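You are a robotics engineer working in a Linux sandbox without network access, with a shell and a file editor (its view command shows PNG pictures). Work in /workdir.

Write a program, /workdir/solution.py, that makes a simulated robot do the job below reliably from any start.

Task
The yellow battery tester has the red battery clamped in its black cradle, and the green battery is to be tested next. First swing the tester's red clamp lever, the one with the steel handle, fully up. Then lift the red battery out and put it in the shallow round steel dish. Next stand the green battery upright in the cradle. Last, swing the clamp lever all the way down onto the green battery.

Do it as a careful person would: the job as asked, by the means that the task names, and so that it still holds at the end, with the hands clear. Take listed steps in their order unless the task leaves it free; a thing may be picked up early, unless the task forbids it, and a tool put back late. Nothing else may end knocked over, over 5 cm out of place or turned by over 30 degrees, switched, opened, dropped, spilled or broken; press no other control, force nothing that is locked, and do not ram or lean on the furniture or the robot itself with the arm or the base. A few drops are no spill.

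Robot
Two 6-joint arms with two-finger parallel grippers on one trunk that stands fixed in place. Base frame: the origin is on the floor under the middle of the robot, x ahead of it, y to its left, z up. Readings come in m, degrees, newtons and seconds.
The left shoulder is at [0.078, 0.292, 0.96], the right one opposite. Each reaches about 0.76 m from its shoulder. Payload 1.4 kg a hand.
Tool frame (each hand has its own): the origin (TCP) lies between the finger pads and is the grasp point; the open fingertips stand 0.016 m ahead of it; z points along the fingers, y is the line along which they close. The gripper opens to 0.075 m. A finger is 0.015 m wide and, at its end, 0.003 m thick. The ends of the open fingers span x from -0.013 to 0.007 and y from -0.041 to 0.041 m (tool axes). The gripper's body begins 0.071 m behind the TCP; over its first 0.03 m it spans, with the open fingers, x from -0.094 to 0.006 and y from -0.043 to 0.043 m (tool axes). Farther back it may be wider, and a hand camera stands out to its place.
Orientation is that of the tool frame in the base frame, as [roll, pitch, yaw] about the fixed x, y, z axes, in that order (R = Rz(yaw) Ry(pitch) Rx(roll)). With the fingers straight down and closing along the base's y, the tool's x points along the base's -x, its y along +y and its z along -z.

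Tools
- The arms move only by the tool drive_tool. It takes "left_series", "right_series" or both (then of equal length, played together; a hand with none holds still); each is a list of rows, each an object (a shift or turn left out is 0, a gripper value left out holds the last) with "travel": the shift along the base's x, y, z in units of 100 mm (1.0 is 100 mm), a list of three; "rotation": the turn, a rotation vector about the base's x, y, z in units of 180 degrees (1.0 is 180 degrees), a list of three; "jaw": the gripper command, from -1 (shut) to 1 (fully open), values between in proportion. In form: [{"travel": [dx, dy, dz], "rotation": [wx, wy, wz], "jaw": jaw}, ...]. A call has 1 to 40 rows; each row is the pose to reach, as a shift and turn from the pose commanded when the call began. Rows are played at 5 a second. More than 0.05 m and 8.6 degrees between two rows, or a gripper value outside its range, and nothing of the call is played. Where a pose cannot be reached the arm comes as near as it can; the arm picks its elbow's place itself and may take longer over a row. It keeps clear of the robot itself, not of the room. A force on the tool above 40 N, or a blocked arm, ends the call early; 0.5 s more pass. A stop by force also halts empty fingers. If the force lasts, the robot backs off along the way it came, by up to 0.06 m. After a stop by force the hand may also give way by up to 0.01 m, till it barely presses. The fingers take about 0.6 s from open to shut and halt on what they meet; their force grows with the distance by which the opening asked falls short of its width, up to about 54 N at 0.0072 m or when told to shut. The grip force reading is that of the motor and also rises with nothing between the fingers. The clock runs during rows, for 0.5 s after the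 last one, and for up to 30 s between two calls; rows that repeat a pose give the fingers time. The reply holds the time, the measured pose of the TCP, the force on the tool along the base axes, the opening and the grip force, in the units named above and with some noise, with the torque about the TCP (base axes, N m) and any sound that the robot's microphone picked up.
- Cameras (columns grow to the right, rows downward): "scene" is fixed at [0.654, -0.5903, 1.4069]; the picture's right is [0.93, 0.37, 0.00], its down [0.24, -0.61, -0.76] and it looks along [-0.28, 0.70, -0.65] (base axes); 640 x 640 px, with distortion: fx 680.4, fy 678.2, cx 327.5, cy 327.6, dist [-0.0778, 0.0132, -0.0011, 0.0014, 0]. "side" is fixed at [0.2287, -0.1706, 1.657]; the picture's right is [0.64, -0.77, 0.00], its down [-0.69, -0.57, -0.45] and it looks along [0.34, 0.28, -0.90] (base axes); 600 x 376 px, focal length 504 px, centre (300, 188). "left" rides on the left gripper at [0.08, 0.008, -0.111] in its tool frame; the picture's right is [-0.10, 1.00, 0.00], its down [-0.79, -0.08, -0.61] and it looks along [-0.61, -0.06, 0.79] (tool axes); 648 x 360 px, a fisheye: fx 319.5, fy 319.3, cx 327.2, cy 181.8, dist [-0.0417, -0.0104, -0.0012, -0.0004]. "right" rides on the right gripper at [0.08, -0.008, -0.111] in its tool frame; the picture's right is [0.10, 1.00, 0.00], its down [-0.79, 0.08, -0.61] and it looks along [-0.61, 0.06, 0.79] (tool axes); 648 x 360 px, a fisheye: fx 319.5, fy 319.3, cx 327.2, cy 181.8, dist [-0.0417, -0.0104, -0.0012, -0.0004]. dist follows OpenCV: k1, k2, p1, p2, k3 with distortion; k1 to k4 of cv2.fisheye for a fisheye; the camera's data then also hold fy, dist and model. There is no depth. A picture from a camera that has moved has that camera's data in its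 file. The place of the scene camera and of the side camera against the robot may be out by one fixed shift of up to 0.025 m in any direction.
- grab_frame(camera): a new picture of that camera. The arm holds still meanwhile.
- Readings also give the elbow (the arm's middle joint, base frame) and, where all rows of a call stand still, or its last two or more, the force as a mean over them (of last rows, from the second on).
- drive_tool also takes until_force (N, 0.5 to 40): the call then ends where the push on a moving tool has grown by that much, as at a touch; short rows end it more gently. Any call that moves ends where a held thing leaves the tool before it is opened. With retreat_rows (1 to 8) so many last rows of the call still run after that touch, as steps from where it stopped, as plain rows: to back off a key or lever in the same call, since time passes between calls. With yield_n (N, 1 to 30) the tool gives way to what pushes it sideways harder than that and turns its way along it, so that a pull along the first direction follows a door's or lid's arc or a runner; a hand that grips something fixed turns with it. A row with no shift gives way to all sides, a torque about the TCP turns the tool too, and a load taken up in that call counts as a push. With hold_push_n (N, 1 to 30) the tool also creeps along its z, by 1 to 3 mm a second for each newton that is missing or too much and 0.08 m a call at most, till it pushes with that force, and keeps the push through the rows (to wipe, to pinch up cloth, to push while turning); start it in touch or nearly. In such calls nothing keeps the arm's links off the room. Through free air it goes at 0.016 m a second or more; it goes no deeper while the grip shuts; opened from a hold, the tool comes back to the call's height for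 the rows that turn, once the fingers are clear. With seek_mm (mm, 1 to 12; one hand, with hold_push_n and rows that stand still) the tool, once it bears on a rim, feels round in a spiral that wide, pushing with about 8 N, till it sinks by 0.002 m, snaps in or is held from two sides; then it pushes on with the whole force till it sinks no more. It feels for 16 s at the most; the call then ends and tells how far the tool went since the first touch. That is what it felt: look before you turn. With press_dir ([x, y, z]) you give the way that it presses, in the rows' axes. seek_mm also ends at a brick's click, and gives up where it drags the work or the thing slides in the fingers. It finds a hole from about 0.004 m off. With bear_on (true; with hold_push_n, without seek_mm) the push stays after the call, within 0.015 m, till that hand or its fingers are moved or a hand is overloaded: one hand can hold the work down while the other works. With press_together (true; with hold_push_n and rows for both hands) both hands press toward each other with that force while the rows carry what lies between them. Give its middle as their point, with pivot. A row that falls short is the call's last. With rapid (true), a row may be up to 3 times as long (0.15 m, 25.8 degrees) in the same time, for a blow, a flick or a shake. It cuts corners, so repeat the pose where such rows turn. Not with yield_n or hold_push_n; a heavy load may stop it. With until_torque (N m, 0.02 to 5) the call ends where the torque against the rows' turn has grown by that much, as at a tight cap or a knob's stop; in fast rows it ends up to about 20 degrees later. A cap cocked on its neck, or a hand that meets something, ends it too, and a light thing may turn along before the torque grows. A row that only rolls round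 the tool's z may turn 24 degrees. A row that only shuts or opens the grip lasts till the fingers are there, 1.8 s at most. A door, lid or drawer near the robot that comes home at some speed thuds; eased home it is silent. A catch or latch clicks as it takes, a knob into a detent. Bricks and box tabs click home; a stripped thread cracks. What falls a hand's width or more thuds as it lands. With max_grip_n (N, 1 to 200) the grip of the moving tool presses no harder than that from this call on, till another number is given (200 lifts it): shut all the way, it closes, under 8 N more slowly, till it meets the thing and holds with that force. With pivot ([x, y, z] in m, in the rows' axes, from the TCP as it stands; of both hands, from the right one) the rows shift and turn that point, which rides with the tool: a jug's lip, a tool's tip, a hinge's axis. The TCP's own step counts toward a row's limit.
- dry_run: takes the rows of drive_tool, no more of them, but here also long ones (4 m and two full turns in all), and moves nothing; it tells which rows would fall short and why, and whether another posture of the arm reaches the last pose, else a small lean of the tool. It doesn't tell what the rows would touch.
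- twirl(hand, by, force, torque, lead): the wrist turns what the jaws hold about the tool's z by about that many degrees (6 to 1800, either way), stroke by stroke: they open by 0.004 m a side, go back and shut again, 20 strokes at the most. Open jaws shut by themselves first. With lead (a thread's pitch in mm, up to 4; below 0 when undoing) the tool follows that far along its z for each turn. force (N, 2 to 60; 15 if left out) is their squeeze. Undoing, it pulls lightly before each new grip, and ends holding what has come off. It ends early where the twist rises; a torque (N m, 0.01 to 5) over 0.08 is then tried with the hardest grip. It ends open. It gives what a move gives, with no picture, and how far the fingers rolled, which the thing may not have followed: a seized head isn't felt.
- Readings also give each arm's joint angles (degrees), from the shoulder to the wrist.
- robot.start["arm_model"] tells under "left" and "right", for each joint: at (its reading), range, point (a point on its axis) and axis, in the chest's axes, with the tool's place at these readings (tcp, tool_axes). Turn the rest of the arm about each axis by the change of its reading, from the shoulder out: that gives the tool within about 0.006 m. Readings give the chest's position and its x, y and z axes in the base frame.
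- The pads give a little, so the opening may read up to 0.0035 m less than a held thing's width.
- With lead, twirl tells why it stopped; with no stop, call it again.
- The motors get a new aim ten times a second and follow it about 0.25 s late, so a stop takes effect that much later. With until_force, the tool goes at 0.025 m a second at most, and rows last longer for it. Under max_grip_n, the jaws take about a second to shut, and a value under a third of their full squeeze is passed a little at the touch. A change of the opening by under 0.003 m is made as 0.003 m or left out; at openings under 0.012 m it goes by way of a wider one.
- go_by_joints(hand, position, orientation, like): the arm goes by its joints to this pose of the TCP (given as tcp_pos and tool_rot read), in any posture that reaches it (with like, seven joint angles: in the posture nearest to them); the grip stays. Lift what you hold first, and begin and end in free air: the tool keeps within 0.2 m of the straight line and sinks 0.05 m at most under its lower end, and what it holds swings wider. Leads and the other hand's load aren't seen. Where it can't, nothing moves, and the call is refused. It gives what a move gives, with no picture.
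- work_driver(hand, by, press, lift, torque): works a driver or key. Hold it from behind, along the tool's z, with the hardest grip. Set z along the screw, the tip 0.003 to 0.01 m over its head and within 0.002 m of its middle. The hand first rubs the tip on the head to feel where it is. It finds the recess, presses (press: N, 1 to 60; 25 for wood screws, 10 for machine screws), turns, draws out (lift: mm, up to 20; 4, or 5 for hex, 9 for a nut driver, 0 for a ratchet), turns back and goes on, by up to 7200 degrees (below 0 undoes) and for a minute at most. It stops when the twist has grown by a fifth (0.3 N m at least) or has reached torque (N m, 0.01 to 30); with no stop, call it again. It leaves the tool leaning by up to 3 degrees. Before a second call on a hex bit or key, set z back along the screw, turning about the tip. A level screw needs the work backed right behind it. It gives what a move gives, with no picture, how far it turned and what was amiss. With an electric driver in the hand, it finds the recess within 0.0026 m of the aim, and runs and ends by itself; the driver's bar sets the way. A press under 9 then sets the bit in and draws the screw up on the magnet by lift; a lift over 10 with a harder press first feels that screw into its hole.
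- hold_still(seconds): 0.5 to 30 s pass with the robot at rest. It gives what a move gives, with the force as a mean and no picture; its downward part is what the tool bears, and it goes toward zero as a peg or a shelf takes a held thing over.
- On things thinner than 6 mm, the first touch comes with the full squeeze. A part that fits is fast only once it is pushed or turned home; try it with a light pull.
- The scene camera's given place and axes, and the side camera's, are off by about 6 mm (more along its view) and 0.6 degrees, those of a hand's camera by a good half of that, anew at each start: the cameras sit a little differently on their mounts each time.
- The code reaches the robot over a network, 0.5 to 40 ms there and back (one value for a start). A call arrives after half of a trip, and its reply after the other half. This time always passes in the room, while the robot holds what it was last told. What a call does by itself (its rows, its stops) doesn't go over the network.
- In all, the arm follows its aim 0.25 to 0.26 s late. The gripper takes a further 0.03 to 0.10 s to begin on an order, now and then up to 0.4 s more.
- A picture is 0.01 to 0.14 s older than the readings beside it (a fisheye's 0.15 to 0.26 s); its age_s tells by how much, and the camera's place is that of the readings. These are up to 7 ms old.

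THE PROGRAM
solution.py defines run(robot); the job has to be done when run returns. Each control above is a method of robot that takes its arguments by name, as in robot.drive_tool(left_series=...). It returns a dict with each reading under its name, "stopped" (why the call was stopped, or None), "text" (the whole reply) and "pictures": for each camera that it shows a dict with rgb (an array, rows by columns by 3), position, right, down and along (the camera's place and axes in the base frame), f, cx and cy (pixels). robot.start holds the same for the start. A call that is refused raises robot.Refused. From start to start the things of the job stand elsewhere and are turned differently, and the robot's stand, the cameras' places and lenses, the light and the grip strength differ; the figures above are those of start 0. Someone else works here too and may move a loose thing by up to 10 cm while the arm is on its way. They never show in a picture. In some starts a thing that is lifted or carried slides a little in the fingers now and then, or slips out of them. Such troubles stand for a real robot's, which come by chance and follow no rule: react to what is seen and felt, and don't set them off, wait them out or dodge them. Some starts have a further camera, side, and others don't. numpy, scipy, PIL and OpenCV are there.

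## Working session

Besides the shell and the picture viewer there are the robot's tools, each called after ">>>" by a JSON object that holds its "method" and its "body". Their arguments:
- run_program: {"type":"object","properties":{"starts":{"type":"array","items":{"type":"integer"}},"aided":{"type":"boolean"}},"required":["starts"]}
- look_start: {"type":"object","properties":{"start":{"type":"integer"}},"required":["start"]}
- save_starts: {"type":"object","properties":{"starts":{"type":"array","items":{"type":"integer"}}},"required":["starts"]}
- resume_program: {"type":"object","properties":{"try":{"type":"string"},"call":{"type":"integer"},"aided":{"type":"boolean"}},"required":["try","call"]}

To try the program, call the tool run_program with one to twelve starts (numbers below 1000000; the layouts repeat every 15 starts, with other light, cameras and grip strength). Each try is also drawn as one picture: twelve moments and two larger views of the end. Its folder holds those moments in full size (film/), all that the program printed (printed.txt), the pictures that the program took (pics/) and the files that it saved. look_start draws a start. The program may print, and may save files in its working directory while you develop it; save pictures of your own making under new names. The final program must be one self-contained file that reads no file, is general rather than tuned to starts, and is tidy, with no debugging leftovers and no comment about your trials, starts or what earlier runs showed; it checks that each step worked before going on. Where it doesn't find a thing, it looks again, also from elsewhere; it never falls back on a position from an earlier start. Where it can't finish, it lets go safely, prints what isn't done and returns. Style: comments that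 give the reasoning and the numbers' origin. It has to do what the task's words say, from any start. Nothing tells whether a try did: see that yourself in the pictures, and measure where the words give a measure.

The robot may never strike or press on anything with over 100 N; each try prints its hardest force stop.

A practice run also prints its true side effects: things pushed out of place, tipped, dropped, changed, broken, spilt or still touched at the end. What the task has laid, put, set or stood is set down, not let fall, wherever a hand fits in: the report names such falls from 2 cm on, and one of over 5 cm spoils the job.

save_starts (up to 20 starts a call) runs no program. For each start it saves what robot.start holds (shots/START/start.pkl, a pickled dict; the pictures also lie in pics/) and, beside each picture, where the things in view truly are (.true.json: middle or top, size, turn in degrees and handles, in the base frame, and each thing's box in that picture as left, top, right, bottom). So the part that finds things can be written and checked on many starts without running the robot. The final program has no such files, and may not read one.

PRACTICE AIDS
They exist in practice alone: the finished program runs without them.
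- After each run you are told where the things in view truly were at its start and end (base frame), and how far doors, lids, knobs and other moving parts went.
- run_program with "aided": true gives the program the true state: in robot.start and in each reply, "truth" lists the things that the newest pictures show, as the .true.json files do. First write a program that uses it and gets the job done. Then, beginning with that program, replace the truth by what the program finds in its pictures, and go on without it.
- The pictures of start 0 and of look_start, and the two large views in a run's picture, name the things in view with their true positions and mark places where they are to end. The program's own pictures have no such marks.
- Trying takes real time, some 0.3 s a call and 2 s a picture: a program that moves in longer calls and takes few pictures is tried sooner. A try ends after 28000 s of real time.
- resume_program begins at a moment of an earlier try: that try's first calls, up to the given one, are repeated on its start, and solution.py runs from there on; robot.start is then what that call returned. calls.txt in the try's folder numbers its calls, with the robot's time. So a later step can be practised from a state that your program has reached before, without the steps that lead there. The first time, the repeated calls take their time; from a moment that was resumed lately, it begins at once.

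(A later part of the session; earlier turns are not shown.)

View /workdir/v/a.png

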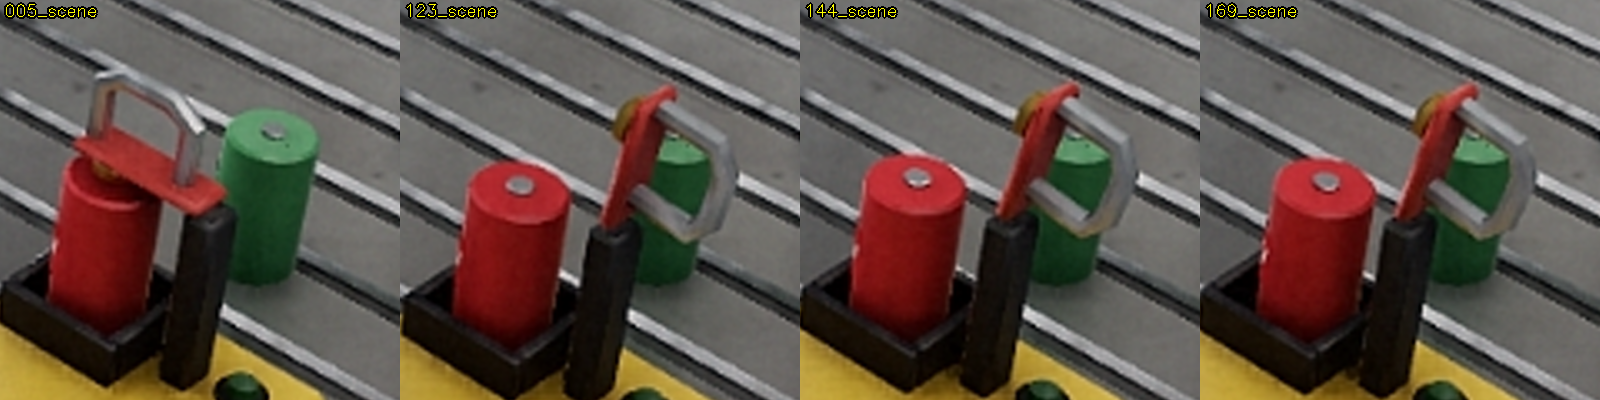

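```bash
cd /workdir; ls; ls parts old old/v8; wc -l parts/*.py; cat final.sh
```

```text
build.sh
cal.pkl
cal1.py
cal2.py
cal3.py
cal4.py
catch.py
cj.py
dev.py
ed.py
exp
final.sh
ident.py
ident2.py
kin.py
loc_a0.pkl
loc_a1.pkl
loc_b0.pkl
loc_b1.pkl
lv.sh
o1.txt
o2.txt
old
ov.py
ov2.py
ov3.py
p1.py
parts
pics
runs
s1.txt
s2.txt
shots
solution.py
start0
still.py
summ.py
t1.py
t212.py
t253.py
t_cmp.py
t_dish.py
t_find.py
t_home.py
t_lie.py
t_loc.py
t_off.py
t_plan.py
t_reach.py
t_side.py
t_surv.py
v
zoom.py
old:
90_main_exp.py
v2
v3
v4
v5
v6
v7
v8

old/v8:
10_geom.py
20_solid.py
30_view.py
40_find.py
50_hand.py
60_bench.py
70_job.py
95_dev.py
solution.py

parts:
10_geom.py
20_solid.py
30_view.py
40_find.py
50_hand.py
60_bench.py
70_job.py
95_dev.py
   101 parts/10_geom.py
   118 parts/20_solid.py
   256 parts/30_view.py
   177 parts/40_find.py
   267 parts/50_hand.py
   141 parts/60_bench.py
   873 parts/70_job.py
    94 parts/95_dev.py
  2027 total
cd /workdir; cat parts/[1-7]*.py > solution.py; python3 -c "import solution"; awk 'length>120 {print FNR": "length}' solution.py
```

```bash
cd /workdir; cat parts/6*.py parts/70_job.py
```

```text
# ---------------------------------------------------------------- what is known about the bench


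# Free bench to set a battery down on meanwhile: where the hands work the lever from.
BEFORE_TESTER = [(x, y, 0.0) for x in (-0.09, -0.15) for y in (0.03, 0.11, -0.05)]


class Bench:
    """Where the things are, in a frame that the first sight of the tester fixes."""

    def __init__(self, hands):
        self.hands = hands
        self.tester = None
        self.home = None  # where the tester stood before the hands touched it
        self.angle = 0.0  # of the lever
        self.cells = {"red": None, "green": None}
        self.dish = None
        self.spots = []  # BEFORE_TESTER in the bench's frame

    def holder(self, paint):
        return next((hand for hand in self.hands if hand.carrying == paint), None)

    def cell(self, paint):
        holder = self.holder(paint)
        return holder.pose @ holder.cell if holder else self.cells[paint]

    def loose(self, paint):
        return self.cells[paint] is not None and not self.holder(paint)

    def seated(self, paint):
        """Whether that battery stands in the cradle; on its rim it would be 12 mm higher."""
        if not self.loose(paint):
            return False
        T, home = self.cells[paint], seat(self.tester)
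        return apart(T[:3, 3], home[:3, 3]) < 0.01 and abs(T[2, 3] - home[2, 3]) < 0.007 and lean(T) < 10

    def in_dish(self, paint):
        return (self.loose(paint) and self.dish is not None
                and apart(self.cells[paint][:3, 3], self.dish) < DISH_BASE - 0.005)

    def grounded(self, view, T):
        """A battery seen from afar, moved along the line of sight to the first thing that it can rest on."""
        sight = T[:3, 3] - view.T[:3, 3]
        height = BENCH + rest_height(T[:3, 2])
        cradle = CRADLE_FLOOR if 0.2 < abs(T[2, 2]) < 0.97 else CRADLE_RIM  # a leaning one has its foot inside
        for floor in (cradle, TESTER_TOP, DISH_FLOOR, 0):
            rest = shifted(T, sight * np.clip((height + floor - T[2, 3]) / min(sight[2], -1e-6), -0.07, 0.07))
            if {cradle: np.abs(apply(inv(self.tester), rest[:3, 3])[:2]).max() < 0.024,
                TESTER_TOP: over_tester(self.tester, rest[:3, 3]),
                DISH_FLOOR: self.dish is not None and apart(rest[:3, 3], self.dish) < DISH_BASE}.get(floor, True):
                return rest

    def move_tester(self, T):
        if self.tester is None:  # till it is looked for, the red battery is taken to be where the task says
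            self.tester, self.cells["red"], self.spots = T, seat(T), apply(T, BEFORE_TESTER)
        for paint in self.cells:
            if self.seated(paint):
                self.cells[paint] = T @ inv(self.tester) @ self.cells[paint]
        self.tester = T

    def things(self, *but):
        """The painted things, other than those named, as (solids, pose) pairs."""
        if self.tester is None:
            return []
        things = {"tester": (TESTER, self.tester), "lever": (LEVER, lever_pose(self.tester, self.angle))}
        things.update({paint: (CELL[paint], self.cell(paint)) for paint in self.cells})
        return [thing for name, thing in things.items() if name not in but and thing[1] is not None]

    def among_tools(self, poses):
        """Whether a hand's body gets low behind the tester, where other tools stand that aren't modelled."""
        corners = np.vstack([apply(T, solid.corners) for T in poses for solid in HAND_BODY])
        limit = self.home[0, 3] + 0.06 if self.home is not None else -np.inf
        return ((corners[:, 0] > limit) & (corners[:, 2] < BENCH + 0.1)).any()

    def obstacles(self, hand, *but):
        """Points all over the other hand and the known things that aren't in this one."""
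        things = self.things(*but, hand.carrying) + [(hand_solids(hand.other.opening), hand.other.pose)]
        points = [apply(T, solid.cloud) for solids, T in things for solid in solids]
        if self.dish is not None:
            points.append(DISH_WALL + self.dish)
        return np.vstack(points)


def clearance(solids, poses, obstacles, floor=BENCH):
    """The least room between solids at these poses and the obstacles or the bench."""
    least = np.inf
    for T in poses:
        points = apply(inv(T), obstacles)
        points = points[np.linalg.norm(points, axis=1) < 0.26]
        for solid in solids:
            least = min(least, apply(T, solid.corners)[:, 2].min() - floor, solid.distance(points).min(initial=np.inf))
    return least


def hand_solids(opening):
    return gripper(opening)[1:] + HAND_BODY


def stands(cell):
    """Whether a battery is on its foot, perhaps with one edge on the cradle's rim; it topples at 30 degrees."""
    return lean(cell) < 30


def grip_pose(cell, tilt, yaw):
    """The tool's pose for taking a battery; for a fallen one, `yaw` counts from the bearing of its plus end.

    A standing one is held 13 mm above its middle: it hangs steady, and the fingertips clear the cradle.
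    A fallen one is held 4 mm above its axis, so that the fingertips clear the bench.
    """
    if stands(cell):
        return pose(apply(cell, 0.013 * UP), aim(tilt, yaw))
    toward_plus = 0.008 * cell[:3, 2] * (yaw % 180 == 0)
    return pose(cell[:3, 3] + 0.004 * UP + toward_plus, aim(tilt, bearing(cell[:3, 2]) + yaw))


def width_in(held):
    """A battery's width between the jaws, which may hold it by its sides or by its ends."""
    return CELL_LENGTH + NUB_HEIGHT if abs(held[1, 2]) > 0.7 else 2 * CELL_RADIUS


def squared(held):
    """A battery's pose in the tool's frame once the jaws have centred it and turned it square to them."""
    free = (0, 1, 0) if width_in(held) > CELL_LENGTH else (1, 0, 1)
    return cell_pose(held[:3, 3] * (1, 0, 1), unit(held[:3, 2] * free))


def opening_for(cell, T):
    """The jaws' opening on the way to a battery; narrower for a fallen one, which may lie close to something."""
    return min(width_in(inv(T) @ cell) + (0.032 if stands(cell) else 0.016), WIDEST)


def rest_pose(held, place, yaw, standing):
    """The tool's pose, heading `yaw`, at which a battery that it holds so stands or lies on `place`."""
    axis = held[:3, 2]
    tilt = np.degrees(np.arctan2(-axis[0], -axis[2]))
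    R = aim(tilt if standing else 20 if abs(axis[1]) > 0.7 else tilt % 180 - 90, yaw)
    axis = R @ axis
    R = spin(np.cross(axis, UP if standing else unit(axis * (1, 1, 0)))) @ R
    return with_point(R, held[:3, 3], place + UP * (CELL_LENGTH / 2 if standing else CELL_RADIUS))


# ---------------------------------------------------------------- the job

# Poses are given as (x, y, z, tilt, yaw) for the left hand and mirrored for the right one. A hand waits at the
# bench's near edge or, should it hide the middle of the bench from a fixed camera there, beside the robot.
HOMES = [(0.25, 0.42, 1.03, 15, 20), (0.1, 0.55, 1.0, 30, 80)]
BENCH_MIDDLE = [(x, y, BENCH) for x in np.linspace(0.3, 0.65, 7) for y in np.linspace(-0.3, 0.3, 11)]
# From here a hand's camera overlooks the bench.
LOOKOUTS = [(0.36, 0.2, 1.02, 15, -15), (0.25, 0.2, 1.02, 8, -35), (0.42, 0.36, 1.0, 22, -55)]

FINGERTIP = np.array([0.006, 0.0, 0.0165])  # the shut fingers' lowest corner when they lean
# Free yellow top to hold the tester down by: between cradle and test button, or beyond the button.
HOLD_SPOTS = np.array([[-0.018, -0.049, TESTER_TOP], [0.007, -0.107, TESTER_TOP]])
BUTTON_AND_CRADLE = np.vstack([solid.cloud for solid in TESTER if solid.corners[:, 2].max() > 0.03])
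HOLD_FORCE = 13.0  # N; with the tester's own 4.5 N that outweighs 1.4 N m at the hinge
# Grips on the lever: its point, the point between the pads that takes it, and the width there.
Grip = namedtuple("Grip", "lever tool width")
PLATE = Grip((-0.043, 0.0, 0.001), (-0.002, 0.0, 0.007), 0.0172)  # the red plate's end, by its sides
HANDLE = Grip((-0.044, 0.0, 0.022), (-0.003, 0.0, 0.003), 0.007)  # the handle's near leg, by its sides
BOTH_LEGS = Grip((-0.029, 0.0, 0.0185), (0.0, 0.0, 0.0), 0.04)  # the handle's length, from the left
LEVER_SHUT = 1.2  # degrees, lying on a battery's nub
LEVER_CATCH = 8.0  # the catch acts below this angle
PRESS_DOWN = np.array([0.25, 0.0, -1.0])  # leaning toward the post, against the closing torque's tipping
STEEPEST = 78  # degrees from straight down at which the hand's camera still hangs 4 cm over the bench
HOVER = DISH_HEIGHT + 0.008  # how high over its place a battery arrives
ROUNDS = 20  # the job takes five or six; the rest are for what goes wrong
MOST_TORQUE = 1.5  # N m; the stiffest catch, 25 N at the handle, takes 1.05


class Job:
    def __init__(self, robot):
        self.robot = robot
        self.hands = self.left, self.right = Hand(robot, "left"), Hand(robot, "right")
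        self.left.other, self.right.other = self.right, self.left
        self.bench = Bench(self.hands)
        self.tester_touched = False  # since a fixed camera last saw it
        self.catch = 0.0  # the torque last used on a stiff catch
        self.onward = {}  # the ease of going on from a battery set aside, by its place and direction
        self.misses = []  # (hand, pose) of grips that were begun but got no hold of a battery
        self.cameras = {name: None for name in ("scene", "side") if name in robot.start["pictures"]}
        for hand in self.hands:
            hand.see(robot.start["pictures"][hand.side])
        self.homes = {hand: self.choose_home(hand) for hand in self.hands}

    # ------------------------------------------------------------ looking

    def choose_home(self, hand):
        views = [View(self.robot.start["pictures"][name], name) for name in self.cameras]

        def hidden(T):
            return sum((view.first_hit(view.scene([], None, hand.silhouette(T)),
                                       view.project(BENCH_MIDDLE))[0] >= 0).sum() for view in views)

        return min((hand.mirrored(*home) for home in HOMES), key=hidden)

    def fixed_view(self, name):
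        view = View(self.robot.grab_frame(camera=name)["pictures"][name], name)
        view.blockers = [piece for hand in self.hands for piece in hand.silhouette(hand.pose)]
        if self.cameras[name] is not None:
            view.T = self.cameras[name]
        return view

    def hand_view(self, hand):
        view = hand.see()
        view.blockers += hand.other.silhouette(hand.other.pose)
        return view

    def sight(self, hand, needed=True, close=False):
        """Corrects a hand's pose by where its camera sees the tester; returns the corrected view.

        close: from near the lever the yellow body is out of sight, so what stands on it counts too.
        """
        bench, view = self.bench, self.hand_view(hand)
        parts = ["lever", *filter(bench.seated, bench.cells)] if close else []
        model = TESTER + [solid for solids, T in bench.things(*{"tester", *bench.cells} - {*parts}) if close
                          for solid in placed(solids, inv(bench.tester) @ T)]
        slack = [0.01] * 3 + [3] * 3 if hand.located else [0.025] * 3 + [4] * 3
        T, share, count = view.locate(model, bench.tester, slack, bench.things("tester", *parts),
                                      80 if close or not hand.located else 40)
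        fix = bench.tester @ inv(T)
        # A hand's error changes by up to 2 cm with its posture; a bigger jump means that the tester has been moved.
        jump = np.linalg.norm(gap(hand.pose, fix @ hand.pose)[0])
        if share < 0.55 or count < 40 or jump > (0.025 if hand.located else 0.06):
            if needed:
                hand.located = False
                raise Trouble(f"the {hand.side} camera doesn't see the tester where it was")
            return view
        hand.correct(fix @ hand.pose)
        view.T, view.blockers[0] = fix @ view.T, (view.blockers[0][0], hand.pose)
        return view

    def all_views(self):
        """The fixed cameras first, then the hands' cameras from one lookout after another."""
        for name in self.cameras:
            yield self.fixed_view(name)
        for lookout, hand in product(LOOKOUTS, self.hands):
            if not hand.carrying and self.attempt(self.travel, hand, hand.mirrored(*lookout), WIDEST):
                view = self.hand_view(hand) if self.bench.tester is None else self.sight(hand, needed=False)
                self.park(hand)
                yield view

    def survey(self):
        """Finds everything anew; later views are taken only while something is missing or doubtful."""
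        bench, taken, more = self.bench, [], self.all_views()

        def search(finder, *args, sure=0.0, views=len(self.cameras) + 2 * len(LOOKOUTS)):
            best = None
            for i in range(views):
                taken.extend(islice(more, max(0, i + 1 - len(taken))))
                found = finder(taken[i], *args) if i < len(taken) else None
                best = max(filter(None, (best, found)), key=lambda find: find[1], default=None)
                if best and best[1] > sure - 0.04 * i:
                    break
            return best and best[0]

        tester = search(self.spot_tester)
        if tester is None:
            raise Trouble("the tester isn't to be seen")
        self.note_tester(tester)
        if any(T is None for T in self.cameras.values()):
            taken.extend(islice(more, max(0, len(self.cameras) - len(taken))))
            for view in taken:
                self.register(view)
        angle = search(self.spot_lever, views=len(self.cameras))
        bench.angle = bench.angle if angle is None else angle
        for paint in bench.cells:
            if not bench.holder(paint):
                bench.cells[paint] = search(self.spot_cell, paint, sure=0.7)
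        bench.dish, self.onward = search(self.spot_dish, sure=0.58), {}
        # From afar the angle is good to 2.5 degrees, which may not tell a shut lever from one on its catch.
        if (angle is None or 3 < angle < 7) and not self.laden():
            if not (self.face_lever(side=True) or self.face_lever()) and angle is None:
                raise Trouble("the lever isn't to be seen")
            self.park(self.left)

    def note_tester(self, T):
        """Where someone else has put the tester, it is to stay; where the lever has dragged it, it isn't.

        A shift of up to 7 cm with no hand on the lever may be either's doing: half way is near to both places.
        """
        bench = self.bench
        if bench.tester is None:
            bench.home = T
        elif not self.tester_touched and apart(T[:3, 3], bench.tester[:3, 3]) > 0.025:
            bench.home = T if apart(T[:3, 3], bench.home[:3, 3]) > 0.07 else part_way(bench.home, T, 0.5)
        bench.move_tester(T)
        self.tester_touched = False

    def spot_tester(self, view):
        bench = self.bench
        if view.fisheye:
            slack = [0.03, 0.03, 0.012, 3, 3, 20]
        elif self.cameras[view.camera] is None:
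            slack = [0.03, 0.03, 0.02, 0.7, 0.7, 20]
< truncated lines 297-724 >
            if stands(cell):
                grips = product((45, 50, 38, 54, 30, 20), self.headings(hand, cell[:3, 3]))
            else:  # by its sides, or else by its ends if it is about level
                grips = [*product((20, 33, 45, 5, -12, -32, -27, -20), (0, 180)),
                         *product((20, 35, 0, 45), (90, -90) if abs(cell[2, 2]) < 0.45 else ())]
            for grip in grips:
                T = grip_pose(cell, *grip)
                ease = self.ease(hand, T, obstacles, opening_for(cell, T), 0.03)
                if ease > 0:
                    yield ease * 0.4 ** self.missed(hand, T), hand, grip, squared(inv(T) @ cell)

    def missed(self, hand, T):
        """How often a hand has failed with much the same grip; that makes another one the better choice."""
        gaps = [gap(T, P) for tried, P in self.misses if tried is hand]
        return sum(np.linalg.norm(shift) < 0.02 and np.linalg.norm(by) < np.radians(12) for shift, by in gaps)

    def direct_grip(self, paint, cell):
        """How a battery is best taken straight to its goal: (ease, hand, grip)."""
        place, standing = self.goal(paint, cell)
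        best, rests = (-1.0, None, None), {}
        for ease, hand, grip, held in self.grips(paint, cell):
            if ease > best[0] + 0.05:
                key = (hand.side, *held[:3, 2].round(1))
                if key not in rests:
                    rests[key] = self.best_rest(hand, held, place, standing, self.bench.obstacles(hand, paint))[0]
                if min(ease, rests[key]) > best[0] + 0.05:
                    best = (min(ease, rests[key]), hand, grip)
            if best[0] > 0.95:
                break
        return best

    def best_aside(self, hand, paint, held, standing):
        """Where a battery held so is best set down to be taken anew: (ease of what follows, place, yaw)."""
        obstacles, onward, best = self.bench.obstacles(hand, paint), self.onward, (-2.0, None, None)
        for place in self.bench.spots:
            if np.linalg.norm(obstacles - place, axis=1).min() < 0.05:
                continue
            for yaw in self.headings(hand, place, 120, 30):
                rest = rest_pose(held, place, yaw, standing)
                ease = self.ease(hand, rest, obstacles, WIDEST, HOVER)
                if ease > 0.2 and paint == "red" and self.bench.dish is None:
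                    return ease, place, yaw
                if ease > max(best[0], 0.2):
                    key = (*place, *(3 * (rest @ held)[:3, 2]).round())
                    if key not in onward:  # at worst, a plus end that points more ahead is a step forward
                        onward[key] = max(self.direct_grip(paint, rest @ held)[0], 0.1 * key[3] - 0.5)
                    best = max(best, (min(ease, onward[key]), place, yaw), key=lambda option: option[0])
                if best[0] > 0.6:
                    return best
        return best

    def choose_grip(self, paint):
        """The hand and grip for a battery: straight to its goal if that is easy, or else to a better place."""
        cell = self.bench.cells[paint]
        best, kinds = self.direct_grip(paint, cell), set()
        if best[0] < 0.2:
            for ease, hand, grip, held in sorted(self.grips(paint, cell), key=lambda way: -round(way[0], 1)):
                if ease > best[0] + 0.1 and best[0] < 0.6 and (hand, grip[1]) not in kinds:
                    kinds.add((hand, grip[1]))
                    ease = min(ease, self.best_aside(hand, paint, held, lean(cell) < 45)[0])
                    best = max(best, (ease, hand, grip), key=lambda option: option[0])
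        if best[1] is None:
            raise Trouble(f"no hand can get at the {paint} battery")
        return best[1:]

    def track_cell(self, hand, paint, shift):
        """Sees from close by where a loose battery is; returns the view, and whether it was as thought."""
        bench, before = self.bench, self.bench.cells[paint]
        view, others = self.sight(hand, needed=bench.seated(paint)), bench.things(paint)
        found = fit_cell(view, paint, before, others, shift, 3.0 if stands(before) else 6.0)
        if not found or found[1] < 0.7:  # it may lie otherwise than it looked from afar, or be moved by 0.1 m
            fresh = [(T, merit - 0.12) for T, merit in find_cells(view, paint, others, bench.tester)
                     if apart(T[:3, 3], before[:3, 3]) < 0.15]
            found = max(filter(None, [found, *fresh]), key=lambda fit: fit[1], default=None)
        if found is None:
            raise Trouble(f"the {paint} battery isn't where it was")
        middle, axis = found[0][:3, 3], found[0][:3, 2]
        alike = axis @ before[:3, 2]  # its outline doesn't tell its ends apart
        bench.cells[paint] = now = cell_pose(middle, -axis if alike < -0.9 else axis)
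        near = np.linalg.norm(middle - before[:3, 3]) < 3 * shift
        return view, near and abs(alike) > 0.9 and stands(now) == stands(before)

    def find_plus(self, paint):
        """Looks at the ends of a fallen battery till it is clear which is to go up."""
        bench = self.bench
        for end, hand in product((0, 180), self.hands):
            cell = bench.cells[paint]
            lookout = self.easiest(hand, [backed(grip_pose(cell, tilt, end + turned), 0.085)
                                          for turned in (0, 25, -25, 45, -45) for tilt in (25, 40)],
                                   bench.obstacles(hand), WIDEST, least=0.3)
            if lookout is not None:
                self.park(hand.other)
                self.travel(hand, lookout, WIDEST)
                view, _ = self.track_cell(hand, paint, 0.012)
                cell = bench.cells[paint]
                way = 1 if lean(cell) < 45 else plus_end(view, paint, cell, bench.things(paint))
                if way:
                    bench.cells[paint] = cell_pose(cell[:3, 3], way * cell[:3, 2])
                    return
        raise Trouble(f"neither end of the {paint} battery is to be seen")

    def check_grip(self, hand, at_tester=False):
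        """Sees how the battery sits in the jaws, since it may slide."""
        paint, view = hand.carrying, self.sight(hand, at_tester)
        found = fit_cell(view, paint, hand.pose @ hand.cell, self.bench.things(paint), 0.005, 5.0)
        if found:
            hand.cell = inv(hand.pose) @ found[0]

    def approach(self, paint):
        """Brings a hand before a battery, planning anew if it turns out to be elsewhere; returns hand and grip."""
        for _ in range(3):
            if paint == "green" and lean(self.bench.cells[paint]) > 45:
                self.find_plus(paint)
            hand, grip = self.choose_grip(paint)
            self.park(hand.other)
            self.travel(hand, backed(grip_pose(self.bench.cells[paint], *grip), 0.06), WIDEST)
            if self.track_cell(hand, paint, 0.012)[1]:
                return hand, grip
        raise Trouble(f"the {paint} battery isn't where it was")

    def pick(self, hand, paint, grip):
        bench = self.bench

        def target():
            return grip_pose(bench.cells[paint], *grip)

        width, opening = width_in(inv(target()) @ bench.cells[paint]), opening_for(bench.cells[paint], target())
        self.misses.append((hand, target()))
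        for distance, within in ((0.03, 0.003), (0.0, 0.002)):
            hand.go(backed(target(), distance), step=0.01, within=within, opening=opening)
            if not self.track_cell(hand, paint, 0.005)[1]:
                raise Trouble(f"the {paint} battery moved as the hand came near")
        hand.go(target(), step=0.004, within=0.003)
        if abs(hand.grip() - width) > 0.006:
            raise Trouble(f"the fingers shut to {hand.opening * 1000:.0f} mm, which isn't a battery's width")
        self.misses.pop()
        hand.cell, hand.carrying = squared(inv(hand.pose) @ bench.cells[paint]), paint
        hand.go(shifted(hand.pose, 0.026 * UP), step=0.005, within=0.004)
        self.check_grip(hand)

    def lower(self, hand, rest, beyond):
        """Lowers the battery in small steps till it is borne; returns how far above `rest` that was.

        The force reading is too coarse for this, but the soft arm simply stays behind its command:
        10 mm of that is about the battery's weight.
        """
        short = 0.0
        while short < 0.01 and hand.position[2] > rest[2, 3] - beyond:
            height = hand.position[2] - 0.004
            hand.move(shifted(rest, (height - rest[2, 3]) * UP), step=0.004, touching=True)
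            missed = hand.position[2] - height
            short = short + missed if missed > 0.0025 else 0.0
        return hand.position[2] - rest[2, 3]

    def let_go(self, hand):
        self.bench.cells[hand.carrying] = self.bench.cell(hand.carrying)
        hand.release()
        self.back_off(hand, 0.05)

    def set_down(self, hand, rest):
        hand.go(shifted(rest, 0.015 * UP), step=0.008, within=0.005)
        self.lower(hand, rest, 0.015)
        self.let_go(hand)

    def put_aside(self, hand):
        """Sets the battery down before the tester, as it hangs if the hand can get low enough, else lying."""
        for standing in (lean(self.bench.cell(hand.carrying)) < 45, False):
            _, place, yaw = self.best_aside(hand, hand.carrying, hand.cell, standing)
            if place is not None:
                break
        else:
            raise Trouble(f"the {hand.side} hand finds no place to set the {hand.carrying} battery down")
        self.carry(hand, shifted(rest_pose(hand.cell, place, yaw, standing), HOVER * UP))
        self.check_grip(hand)
        self.set_down(hand, rest_pose(hand.cell, place, yaw, standing))

    def goal_rest(self, hand):
        """The pose at which the hand has its battery at its goal, or None if it can't get there."""
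        goal = self.goal(hand.carrying, self.bench.cell(hand.carrying))
        return self.best_rest(hand, hand.cell, *goal, self.bench.obstacles(hand))[1]

    def plan_rest(self, hand):
        rest = self.goal_rest(hand)
        if rest is None:
            raise Trouble(f"the {hand.side} hand can't reach the {hand.carrying} battery's place")
        return rest

    def dish_moved(self, hand):
        before = self.bench.dish
        views = (self.fixed_view(name) if name else self.hand_view(hand) for name in (*self.cameras, None))
        found = next(filter(None, map(self.spot_dish, views)), None)
        if not found:
            raise Trouble("the dish isn't to be seen")
        self.bench.dish = found[0]
        return apart(before, found[0]) > 0.008

    def put_in_dish(self, hand):
        for _ in range(3):
            self.carry(hand, shifted(self.plan_rest(hand), HOVER * UP))
            self.check_grip(hand)
            if not self.dish_moved(hand):
                return self.set_down(hand, self.plan_rest(hand))
        raise Trouble("the dish doesn't stay put")

    def put_in_cradle(self, hand):
        """The cradle leaves 2.5 mm a side; a battery that meets the rim is tried again a little aside."""
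        bench, hover = self.bench, CRADLE_RIM - CRADLE_FLOOR + 0.008
        rest = self.plan_rest(hand)
        yaw = bearing(rest[:3, 1]) - 90
        self.carry(hand, shifted(rest, (hover + 0.01) * UP))
        for aside in ((0, 0), (0, 0), (0, 1), (0, -1), (1, 0), (-1, 0)):
            place = apply(bench.tester, (*0.002 * np.array(aside), CRADLE_FLOOR))
            for _ in range(4):
                self.check_grip(hand, True)
                rest = rest_pose(hand.cell, place, yaw, True)
                foot = apply(bench.cell("green"), -CELL_LENGTH / 2 * UP)
                if apart(foot, place) < 0.0015 and abs(hand.position[2] - rest[2, 3] - hover) < 0.004:
                    break
                hand.go(shifted(rest, hover * UP), step=0.004, within=0.0015)
            if self.lower(hand, rest, 0.008) < 0.007:
                return self.let_go(hand)
            hand.relax()
            hand.move(shifted(hand.pose, 0.008 * UP), step=0.004)
        raise Trouble("the green battery stops on the cradle's rim")

    def bring(self, paint):
        bench, hand = self.bench, self.bench.holder(paint)
        if bench.cell(paint) is None or (paint == "red" and bench.dish is None):
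            raise Trouble(f"the {paint} battery or its place isn't to be seen")
        if hand is None:
            hand, grip = self.approach(paint)
            self.pick(hand, paint, grip)
        if self.goal_rest(hand) is None:  # a new grip, or the other hand, will have to do it
            self.put_aside(hand)
        else:
            (self.put_in_dish if paint == "red" else self.put_in_cradle)(hand)

    # ------------------------------------------------------------ the whole

    def to_do(self):
        """The steps that the last survey shows to be left, in their order."""
        bench, steps = self.bench, []
        if not bench.seated("green") and bench.angle < LEVER_UP - 5:
            steps.append(("swing the lever up", self.raise_lever))
        if not bench.in_dish("red"):
            steps.append(("put the red battery in the dish", lambda: self.bring("red")))
        if not bench.seated("green"):
            steps.append(("stand the green battery in the cradle", lambda: self.bring("green")))
        if not bench.seated("green") or bench.angle > LEVER_SHUT + 2.5:
            steps.append(("swing the lever down", self.lower_lever))
        return steps

    def attempt(self, step, *args):
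        """Runs a step and returns whether it worked; if not, says what was seen."""
        try:
            step(*args)
            return True
        except (Trouble, self.robot.Refused) as trouble:
            print("Trouble:", trouble)
            return False

    def give_up(self):
        """A battery that is still held is lowered till it is borne, right where the hand is."""
        for hand in self.hands:
            if hand.carrying:
                height = self.bench.cell(hand.carrying)[2, 3] - BENCH - CELL_RADIUS
                self.attempt(self.lower, hand, shifted(hand.pose, -height * UP), 0.01)
                self.attempt(hand.release)
        self.withdraw()

    def work(self):
        """Each round gets the hands clear, looks at what is left to do, and does the first of it."""
        left = ["find the things on the bench"]
        for rounds in range(ROUNDS + 1):
            self.withdraw()
            if self.attempt(self.survey):
                steps = self.to_do()
                left = [name for name, _ in steps]
                if not steps:
                    print("Done: the red battery is in the dish, and the green one is clamped in the cradle.")
                    return
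                if rounds < ROUNDS:
                    print("Step:", left[0])
                    self.attempt(steps[0][1])
        self.give_up()
        print("Not done:", "; ".join(left))


def run(robot):
    Job(robot).work()
```

```bash
cd /workdir; sed -n 150,380p parts/70_job.py
```

```text
    def spot_tester(self, view):
        bench = self.bench
        if view.fisheye:
            slack = [0.03, 0.03, 0.012, 3, 3, 20]
        elif self.cameras[view.camera] is None:
            slack = [0.03, 0.03, 0.02, 0.7, 0.7, 20]
        else:
            slack = [0.03, 0.03, 0.001, 0.2, 0.2, 20]
        found = None
        if bench.tester is not None:
            T, share, count = view.locate(TESTER, bench.tester, slack, bench.things("tester"), 20)
            found = (T, count) if share > 0.8 and count > 50 else None
        seated = "red" if bench.tester is None else next(filter(bench.seated, bench.cells), None)
        found = found or find_tester(view, bench.angle, seated, slack)
        if found and self.cameras.get(view.camera) is None:
            view.T = upright(found[0]) @ inv(found[0]) @ view.T
        return found and (upright(found[0]), found[1])

    def register(self, view):
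        """A fixed camera's stated place is out by up to 3 cm: the tester, once found, gives the true one."""
        bench = self.bench
        if view.camera in self.cameras and self.cameras[view.camera] is None:
            T, share, count = view.locate(TESTER, bench.tester, [0.03] * 3 + [0.7] * 3, bench.things("tester"))
            if share > 0.7 and count > 40:
                view.T = self.cameras[view.camera] = bench.tester @ inv(T) @ view.T

    def spot_lever(self, view):
        return find_lever(view, self.bench.tester, self.bench.things("lever"))

    def spot_cell(self, view, paint):
        """Looks for a battery in the cradle, and else anywhere; where it was before counts for more."""
        bench, others = self.bench, self.bench.things(paint)
        inside = fit_cell(view, paint, seat(bench.tester), others, 0.002, 1.0, 4)
        inside = inside if inside and apart(inside[0][:3, 3], bench.tester[:3, 3]) < 0.007 else None
        candidates = [] if inside and inside[1] > 0.8 else find_cells(view, paint, others, bench.tester)
        if inside and all(merit < inside[1] + 0.1 for _, merit in candidates):
            return inside[0], inside[1] + 0.2
        found = bench.cells[paint] is not None and fit_cell(view, paint, bench.cells[paint], others, 0.004, 2.0, 6)
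        if found:
            candidates.append((found[0], found[1] + 0.03))
        if not candidates:
            return None
        T, merit = max(candidates, key=lambda fit: fit[1])
        T = bench.grounded(view, T)
        # On the cradle's rim it looks much as it does inside, so that verdict calls for further views.
        return T, merit - 0.4 * (apart(T[:3, 3], bench.tester[:3, 3]) < 0.03)

    def spot_dish(self, view):
        """Other edges on the bench score up to 0.48 as a ring; less will do where the dish was before."""
        before = self.bench.dish
        area = DISH_AREA if before is None else before[:2] + [[-0.12], [0.12]]  # it may be moved by 0.1 m
        place, score = find_dish(view, self.bench.things(), area)
        if before is not None and apart(place, before) < (0.025 if view.fisheye else 0.01):
            place, score = before if view.fisheye else place, score + 0.2  # a hand may be out by 2 cm
        return (place, score) if score > 0.5 else None

    # ------------------------------------------------------------ getting about

    def laden(self):
        return any(hand.carrying for hand in self.hands)

    def ease(self, hand, T, obstacles, opening, rise=0.0):
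        """From 0 to 1: how freely a hand gets to a pose, from behind and from above; below 0 it doesn't."""
        poses = [T, backed(T, 0.025), backed(T, 0.06), shifted(T, rise * UP)]
        spare = hand.spare(poses).min() / 8
        if spare < 0:
            return -1.0
        room = min(clearance(gripper(opening)[1:], poses, obstacles, BENCH - 0.008),  # fingertips may go low
                   clearance(HAND_BODY, poses, obstacles, BENCH + 0.004))
        return min(spare, 0.15 if self.bench.among_tools([T]) else 1,
                   np.interp(room, (0, 0.004, 0.012), (0, 0.1, 1), left=-1))

    def easiest(self, hand, poses, obstacles, opening, also=lambda T: T, least=0.0):
        """The first of these poses that the hand gets to freely, and to `also` of it; else the best, or None."""
        best = (least - 0.05, None)
        for T in poses:
            ease = min(self.ease(hand, P, obstacles, opening) for P in (T, also(T)))
            if ease > best[0] + 0.05:
                best = (ease, T)
            if ease > 0.95:
                break
        return best[1]

    def ways(self, hand, target):
        """Lists of waypoints to a pose, from the low and short ones to the high ones."""
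        start = hand.pose

        def raised(T, height, slant=0.0):
            rise = max(BENCH + height - T[2, 3], 0)
            return shifted(T, rise * (UP - slant * T[:3, 2] * (1, 1, 0)))

        if hand.carrying:
            half = part_way(start, target, 0.5)[:3, :3]
            front = apply(self.bench.tester, [(-0.07, -0.04, 0), (-0.1, -0.08, 0), (-0.07, 0.04, 0)])
            for height in (max(start[2, 3], target[2, 3]) - BENCH, 0.13, 0.2):
                up, over = raised(start, height), raised(target, height)
                yield [up, over, target]
                for via in front:
                    yield [up, pose((*via[:2], up[2, 3]), half), over, target]
        else:
            if apart(start[:3, 3], target[:3, 3]) < 0.13:
                yield [target]
            # Over longer ways an empty hand stays above the tallest tools about.
            for height, slant in product((0.16, 0.22), (0.5, 0.0, 1.2)):
                up, over = raised(start, height, slant), raised(target, height, slant)
                yield [up, over, target]
                yield [up, *hand.sweep(up, over), target]
        for lift in (0, 6, 12, 20) if hand.carrying else (15, 25):
            yield hand.sweep(start, target, lift)

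    def travel(self, hand, target, opening=None):
        """Takes a hand to a pose by the first way that it reaches and that clears the known things."""
        bench, start = self.bench, hand.pose
        solids = hand_solids(max(hand.opening, opening or 0))
        if hand.carrying:
            solids = solids + [Solid("plain", apply(hand.cell, CELL[hand.carrying][0].corners[::3]))]
        obstacles = bench.obstacles(hand)

        def room(poses):
            """The least room, and the least less what the hand's error grows by as it turns: 2 cm in 90 degrees."""
            rooms = np.array([clearance(solids, [T], obstacles) for T in poses])
            return rooms.min(), min(rooms - [0.012 * np.linalg.norm(gap(start, T)[1]) for T in poses])

        least, enough = np.minimum(np.array(room([start, target])) - 0.002, (0.005, 0.012))
        options = [(way, between(start, way, 0.012)) for way in self.ways(hand, target)]
        if hand.carrying:  # should it slip, it mustn't land on the test button
            button = apply(bench.tester, BUTTON)
            options.sort(key=lambda option: min(apart(T[:3, 3], button) for T in option[1]) < 0.04)
        options.sort(key=lambda option: bench.among_tools(option[1]))
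        best = (-np.inf, None)
        for way, poses in options:
            spare = hand.spare([start] + poses)
            if spare[1:].min() > min(spare[0], max(spare[-1], 0), 1) - 1:
                bare, safe = room(poses)
                best = (safe, way) if bare > least and safe > best[0] else best
            if best[0] > enough:
                break
        if best[1] is None:
            raise Trouble(f"the {hand.side} hand finds no clear way")
        hand.go(*best[1], within=0.008, step=0.015 if hand.carrying else 0.03, opening=opening)

    def carry(self, hand, target):
        """Takes a battery to a pose; if the hand has to turn much, it stops short to see its error by the tester."""
        bench, turned = self.bench, np.degrees(np.linalg.norm(gap(hand.pose, target)[1]))
        if not hand.located or abs(lean(hand.pose) - lean(target)) > 25 or turned > 70:
            obstacles, corners = bench.obstacles(hand), apply(bench.tester, TESTER[0].corners)
            stops = [shifted(target, up * UP - back * unit(target[:3, 2] * (1, 1, 0)))
                     for back, up in product((0.04, 0.065, 0.09), (0.0, 0.02))]
            stops = [T for T in stops if self.ease(hand, T, obstacles, hand.opening) > 0.1]
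            if stops and self.attempt(self.travel, hand, max(stops, key=lambda T: min(hand.in_view(T, corners), 0.9))):
                self.check_grip(hand)
        self.travel(hand, target)

    def back_off(self, hand, distance, rise=0.0):
        """Draws a hand back along its fingers; where the arm can't, more toward its shoulder."""
        start = shifted(hand.pose, rise * UP)
        inward = unit((hand.arm.points[0] - hand.position) * (1, 1, 0))
        ends = [shifted(backed(start, distance * (1 - share / 2)), distance * share * inward) for share in (0, 0.5, 1)]
        hand.move(start, ends[np.minimum(hand.spare(ends), 0).argmax()], step=0.01)

    def park(self, hand):
        if np.linalg.norm(gap(hand.pose, self.homes[hand])[0]) > 0.04:
            self.travel(hand, self.homes[hand])

    def get_clear(self, hand):
        if hand.gripping and not hand.carrying:
            hand.release()
        if hand.position[2] < BENCH + 0.16 and self.bench.tester is not None:
            near = clearance(hand_solids(hand.opening), [hand.pose], self.bench.obstacles(hand)) < 0.015
            hand.relax()
            if near:
                self.back_off(hand, *((0.0, 0.03) if hand.carrying else (0.04, 0.012)))

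    def withdraw(self):
        """Gets both hands clear of the things; a battery that is still in one is set down on the way."""
        for hand in self.hands:
            self.attempt(self.get_clear, hand)
            if hand.carrying:
                self.follow_tester()
                self.attempt(self.put_aside, hand)
        for hand in self.hands:
            if not hand.carrying and not self.attempt(self.park, hand):
                self.attempt(self.back_off, hand, 0.04, 0.03)
                self.attempt(self.park, hand)

    # ------------------------------------------------------------ the lever

    def hold_tester(self, left_poses):
        """The tester is lighter than its catch is stiff, so the right hand's fingertips press it down."""
        hand, bench = self.right, self.bench
        obstacles = np.vstack([bench.obstacles(hand, "tester"), apply(bench.tester, BUTTON_AND_CRADLE)]
                              + [apply(T, solid.cloud) for T in left_poses for solid in hand_solids(0.064)])
        for spot in apply(bench.tester, HOLD_SPOTS):
            touch = self.easiest(hand, [with_point(bench.tester[:3, :3] @ aim(tilt, yaw), FINGERTIP, spot)
                                        for tilt in (38, 45, 52) for yaw in (35, 50, 20, 65, 5)],
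                                 obstacles, 0.0, lambda T: shifted(T, 0.03 * UP), least=0.3)
            if touch is not None:
                break
        else:
            raise Trouble("the right hand has no room to hold the tester")
        if not hand.located:
            self.travel(hand, shifted(backed(touch, 0.11), 0.05 * UP), WIDEST)
            self.sight(hand)
        self.travel(hand, shifted(backed(touch, 0.06), 0.03 * UP), WIDEST)
        self.sight(hand)
        hand.go(shifted(backed(touch, 0.02), 0.02 * UP), opening=0.0, within=0.004)
        self.sight(hand)
        hand.go(shifted(touch, 0.008 * UP), step=0.008, within=0.003)
        self.sight(hand)
        hand.move(shifted(touch, -0.002 * UP), step=0.004, touching=True)
        # Leaning the push along the fingers spares the weak wrist, and friction still holds it.
        # The links bend under the load, so the push is renewed from where the hand has got to.
        push = HOLD_FORCE * (0.3 * unit(touch[:3, 2] * (1, 1, 0)) - UP)
        for share in (0.4, 1):
            tip = apply(hand.pose, FINGERTIP)
            if apart(tip, spot) > 0.008 or abs(tip[2] - spot[2]) > 0.008:
                raise Trouble("the fingertips didn't come to rest on the tester")
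            hand.move(hand.pose, touching=True, push=share * push)

    def face_lever(self, side=False):
        """Brings the left hand before or beside the lever; returns whether its angle could be measured."""
        hand, bench = self.left, self.bench
        if self.laden():
            raise Trouble("the hands aren't free for the lever")
        place, yaw = ((-0.03, 0.075, 0.165), -58) if side else ((-0.075, 0, 0.155), 0)
        lookout = self.easiest(hand, [bench.tester @ pose(place, aim(tilt, yaw)) for tilt in (38, 45, 52, 28, 60)],
                               bench.obstacles(hand), WIDEST)
        if lookout is None:
            raise Trouble("the left hand has no room to look at the lever")
        if not hand.located:
            self.travel(hand, shifted(backed(lookout, 0.03), 0.01 * UP), WIDEST)
```

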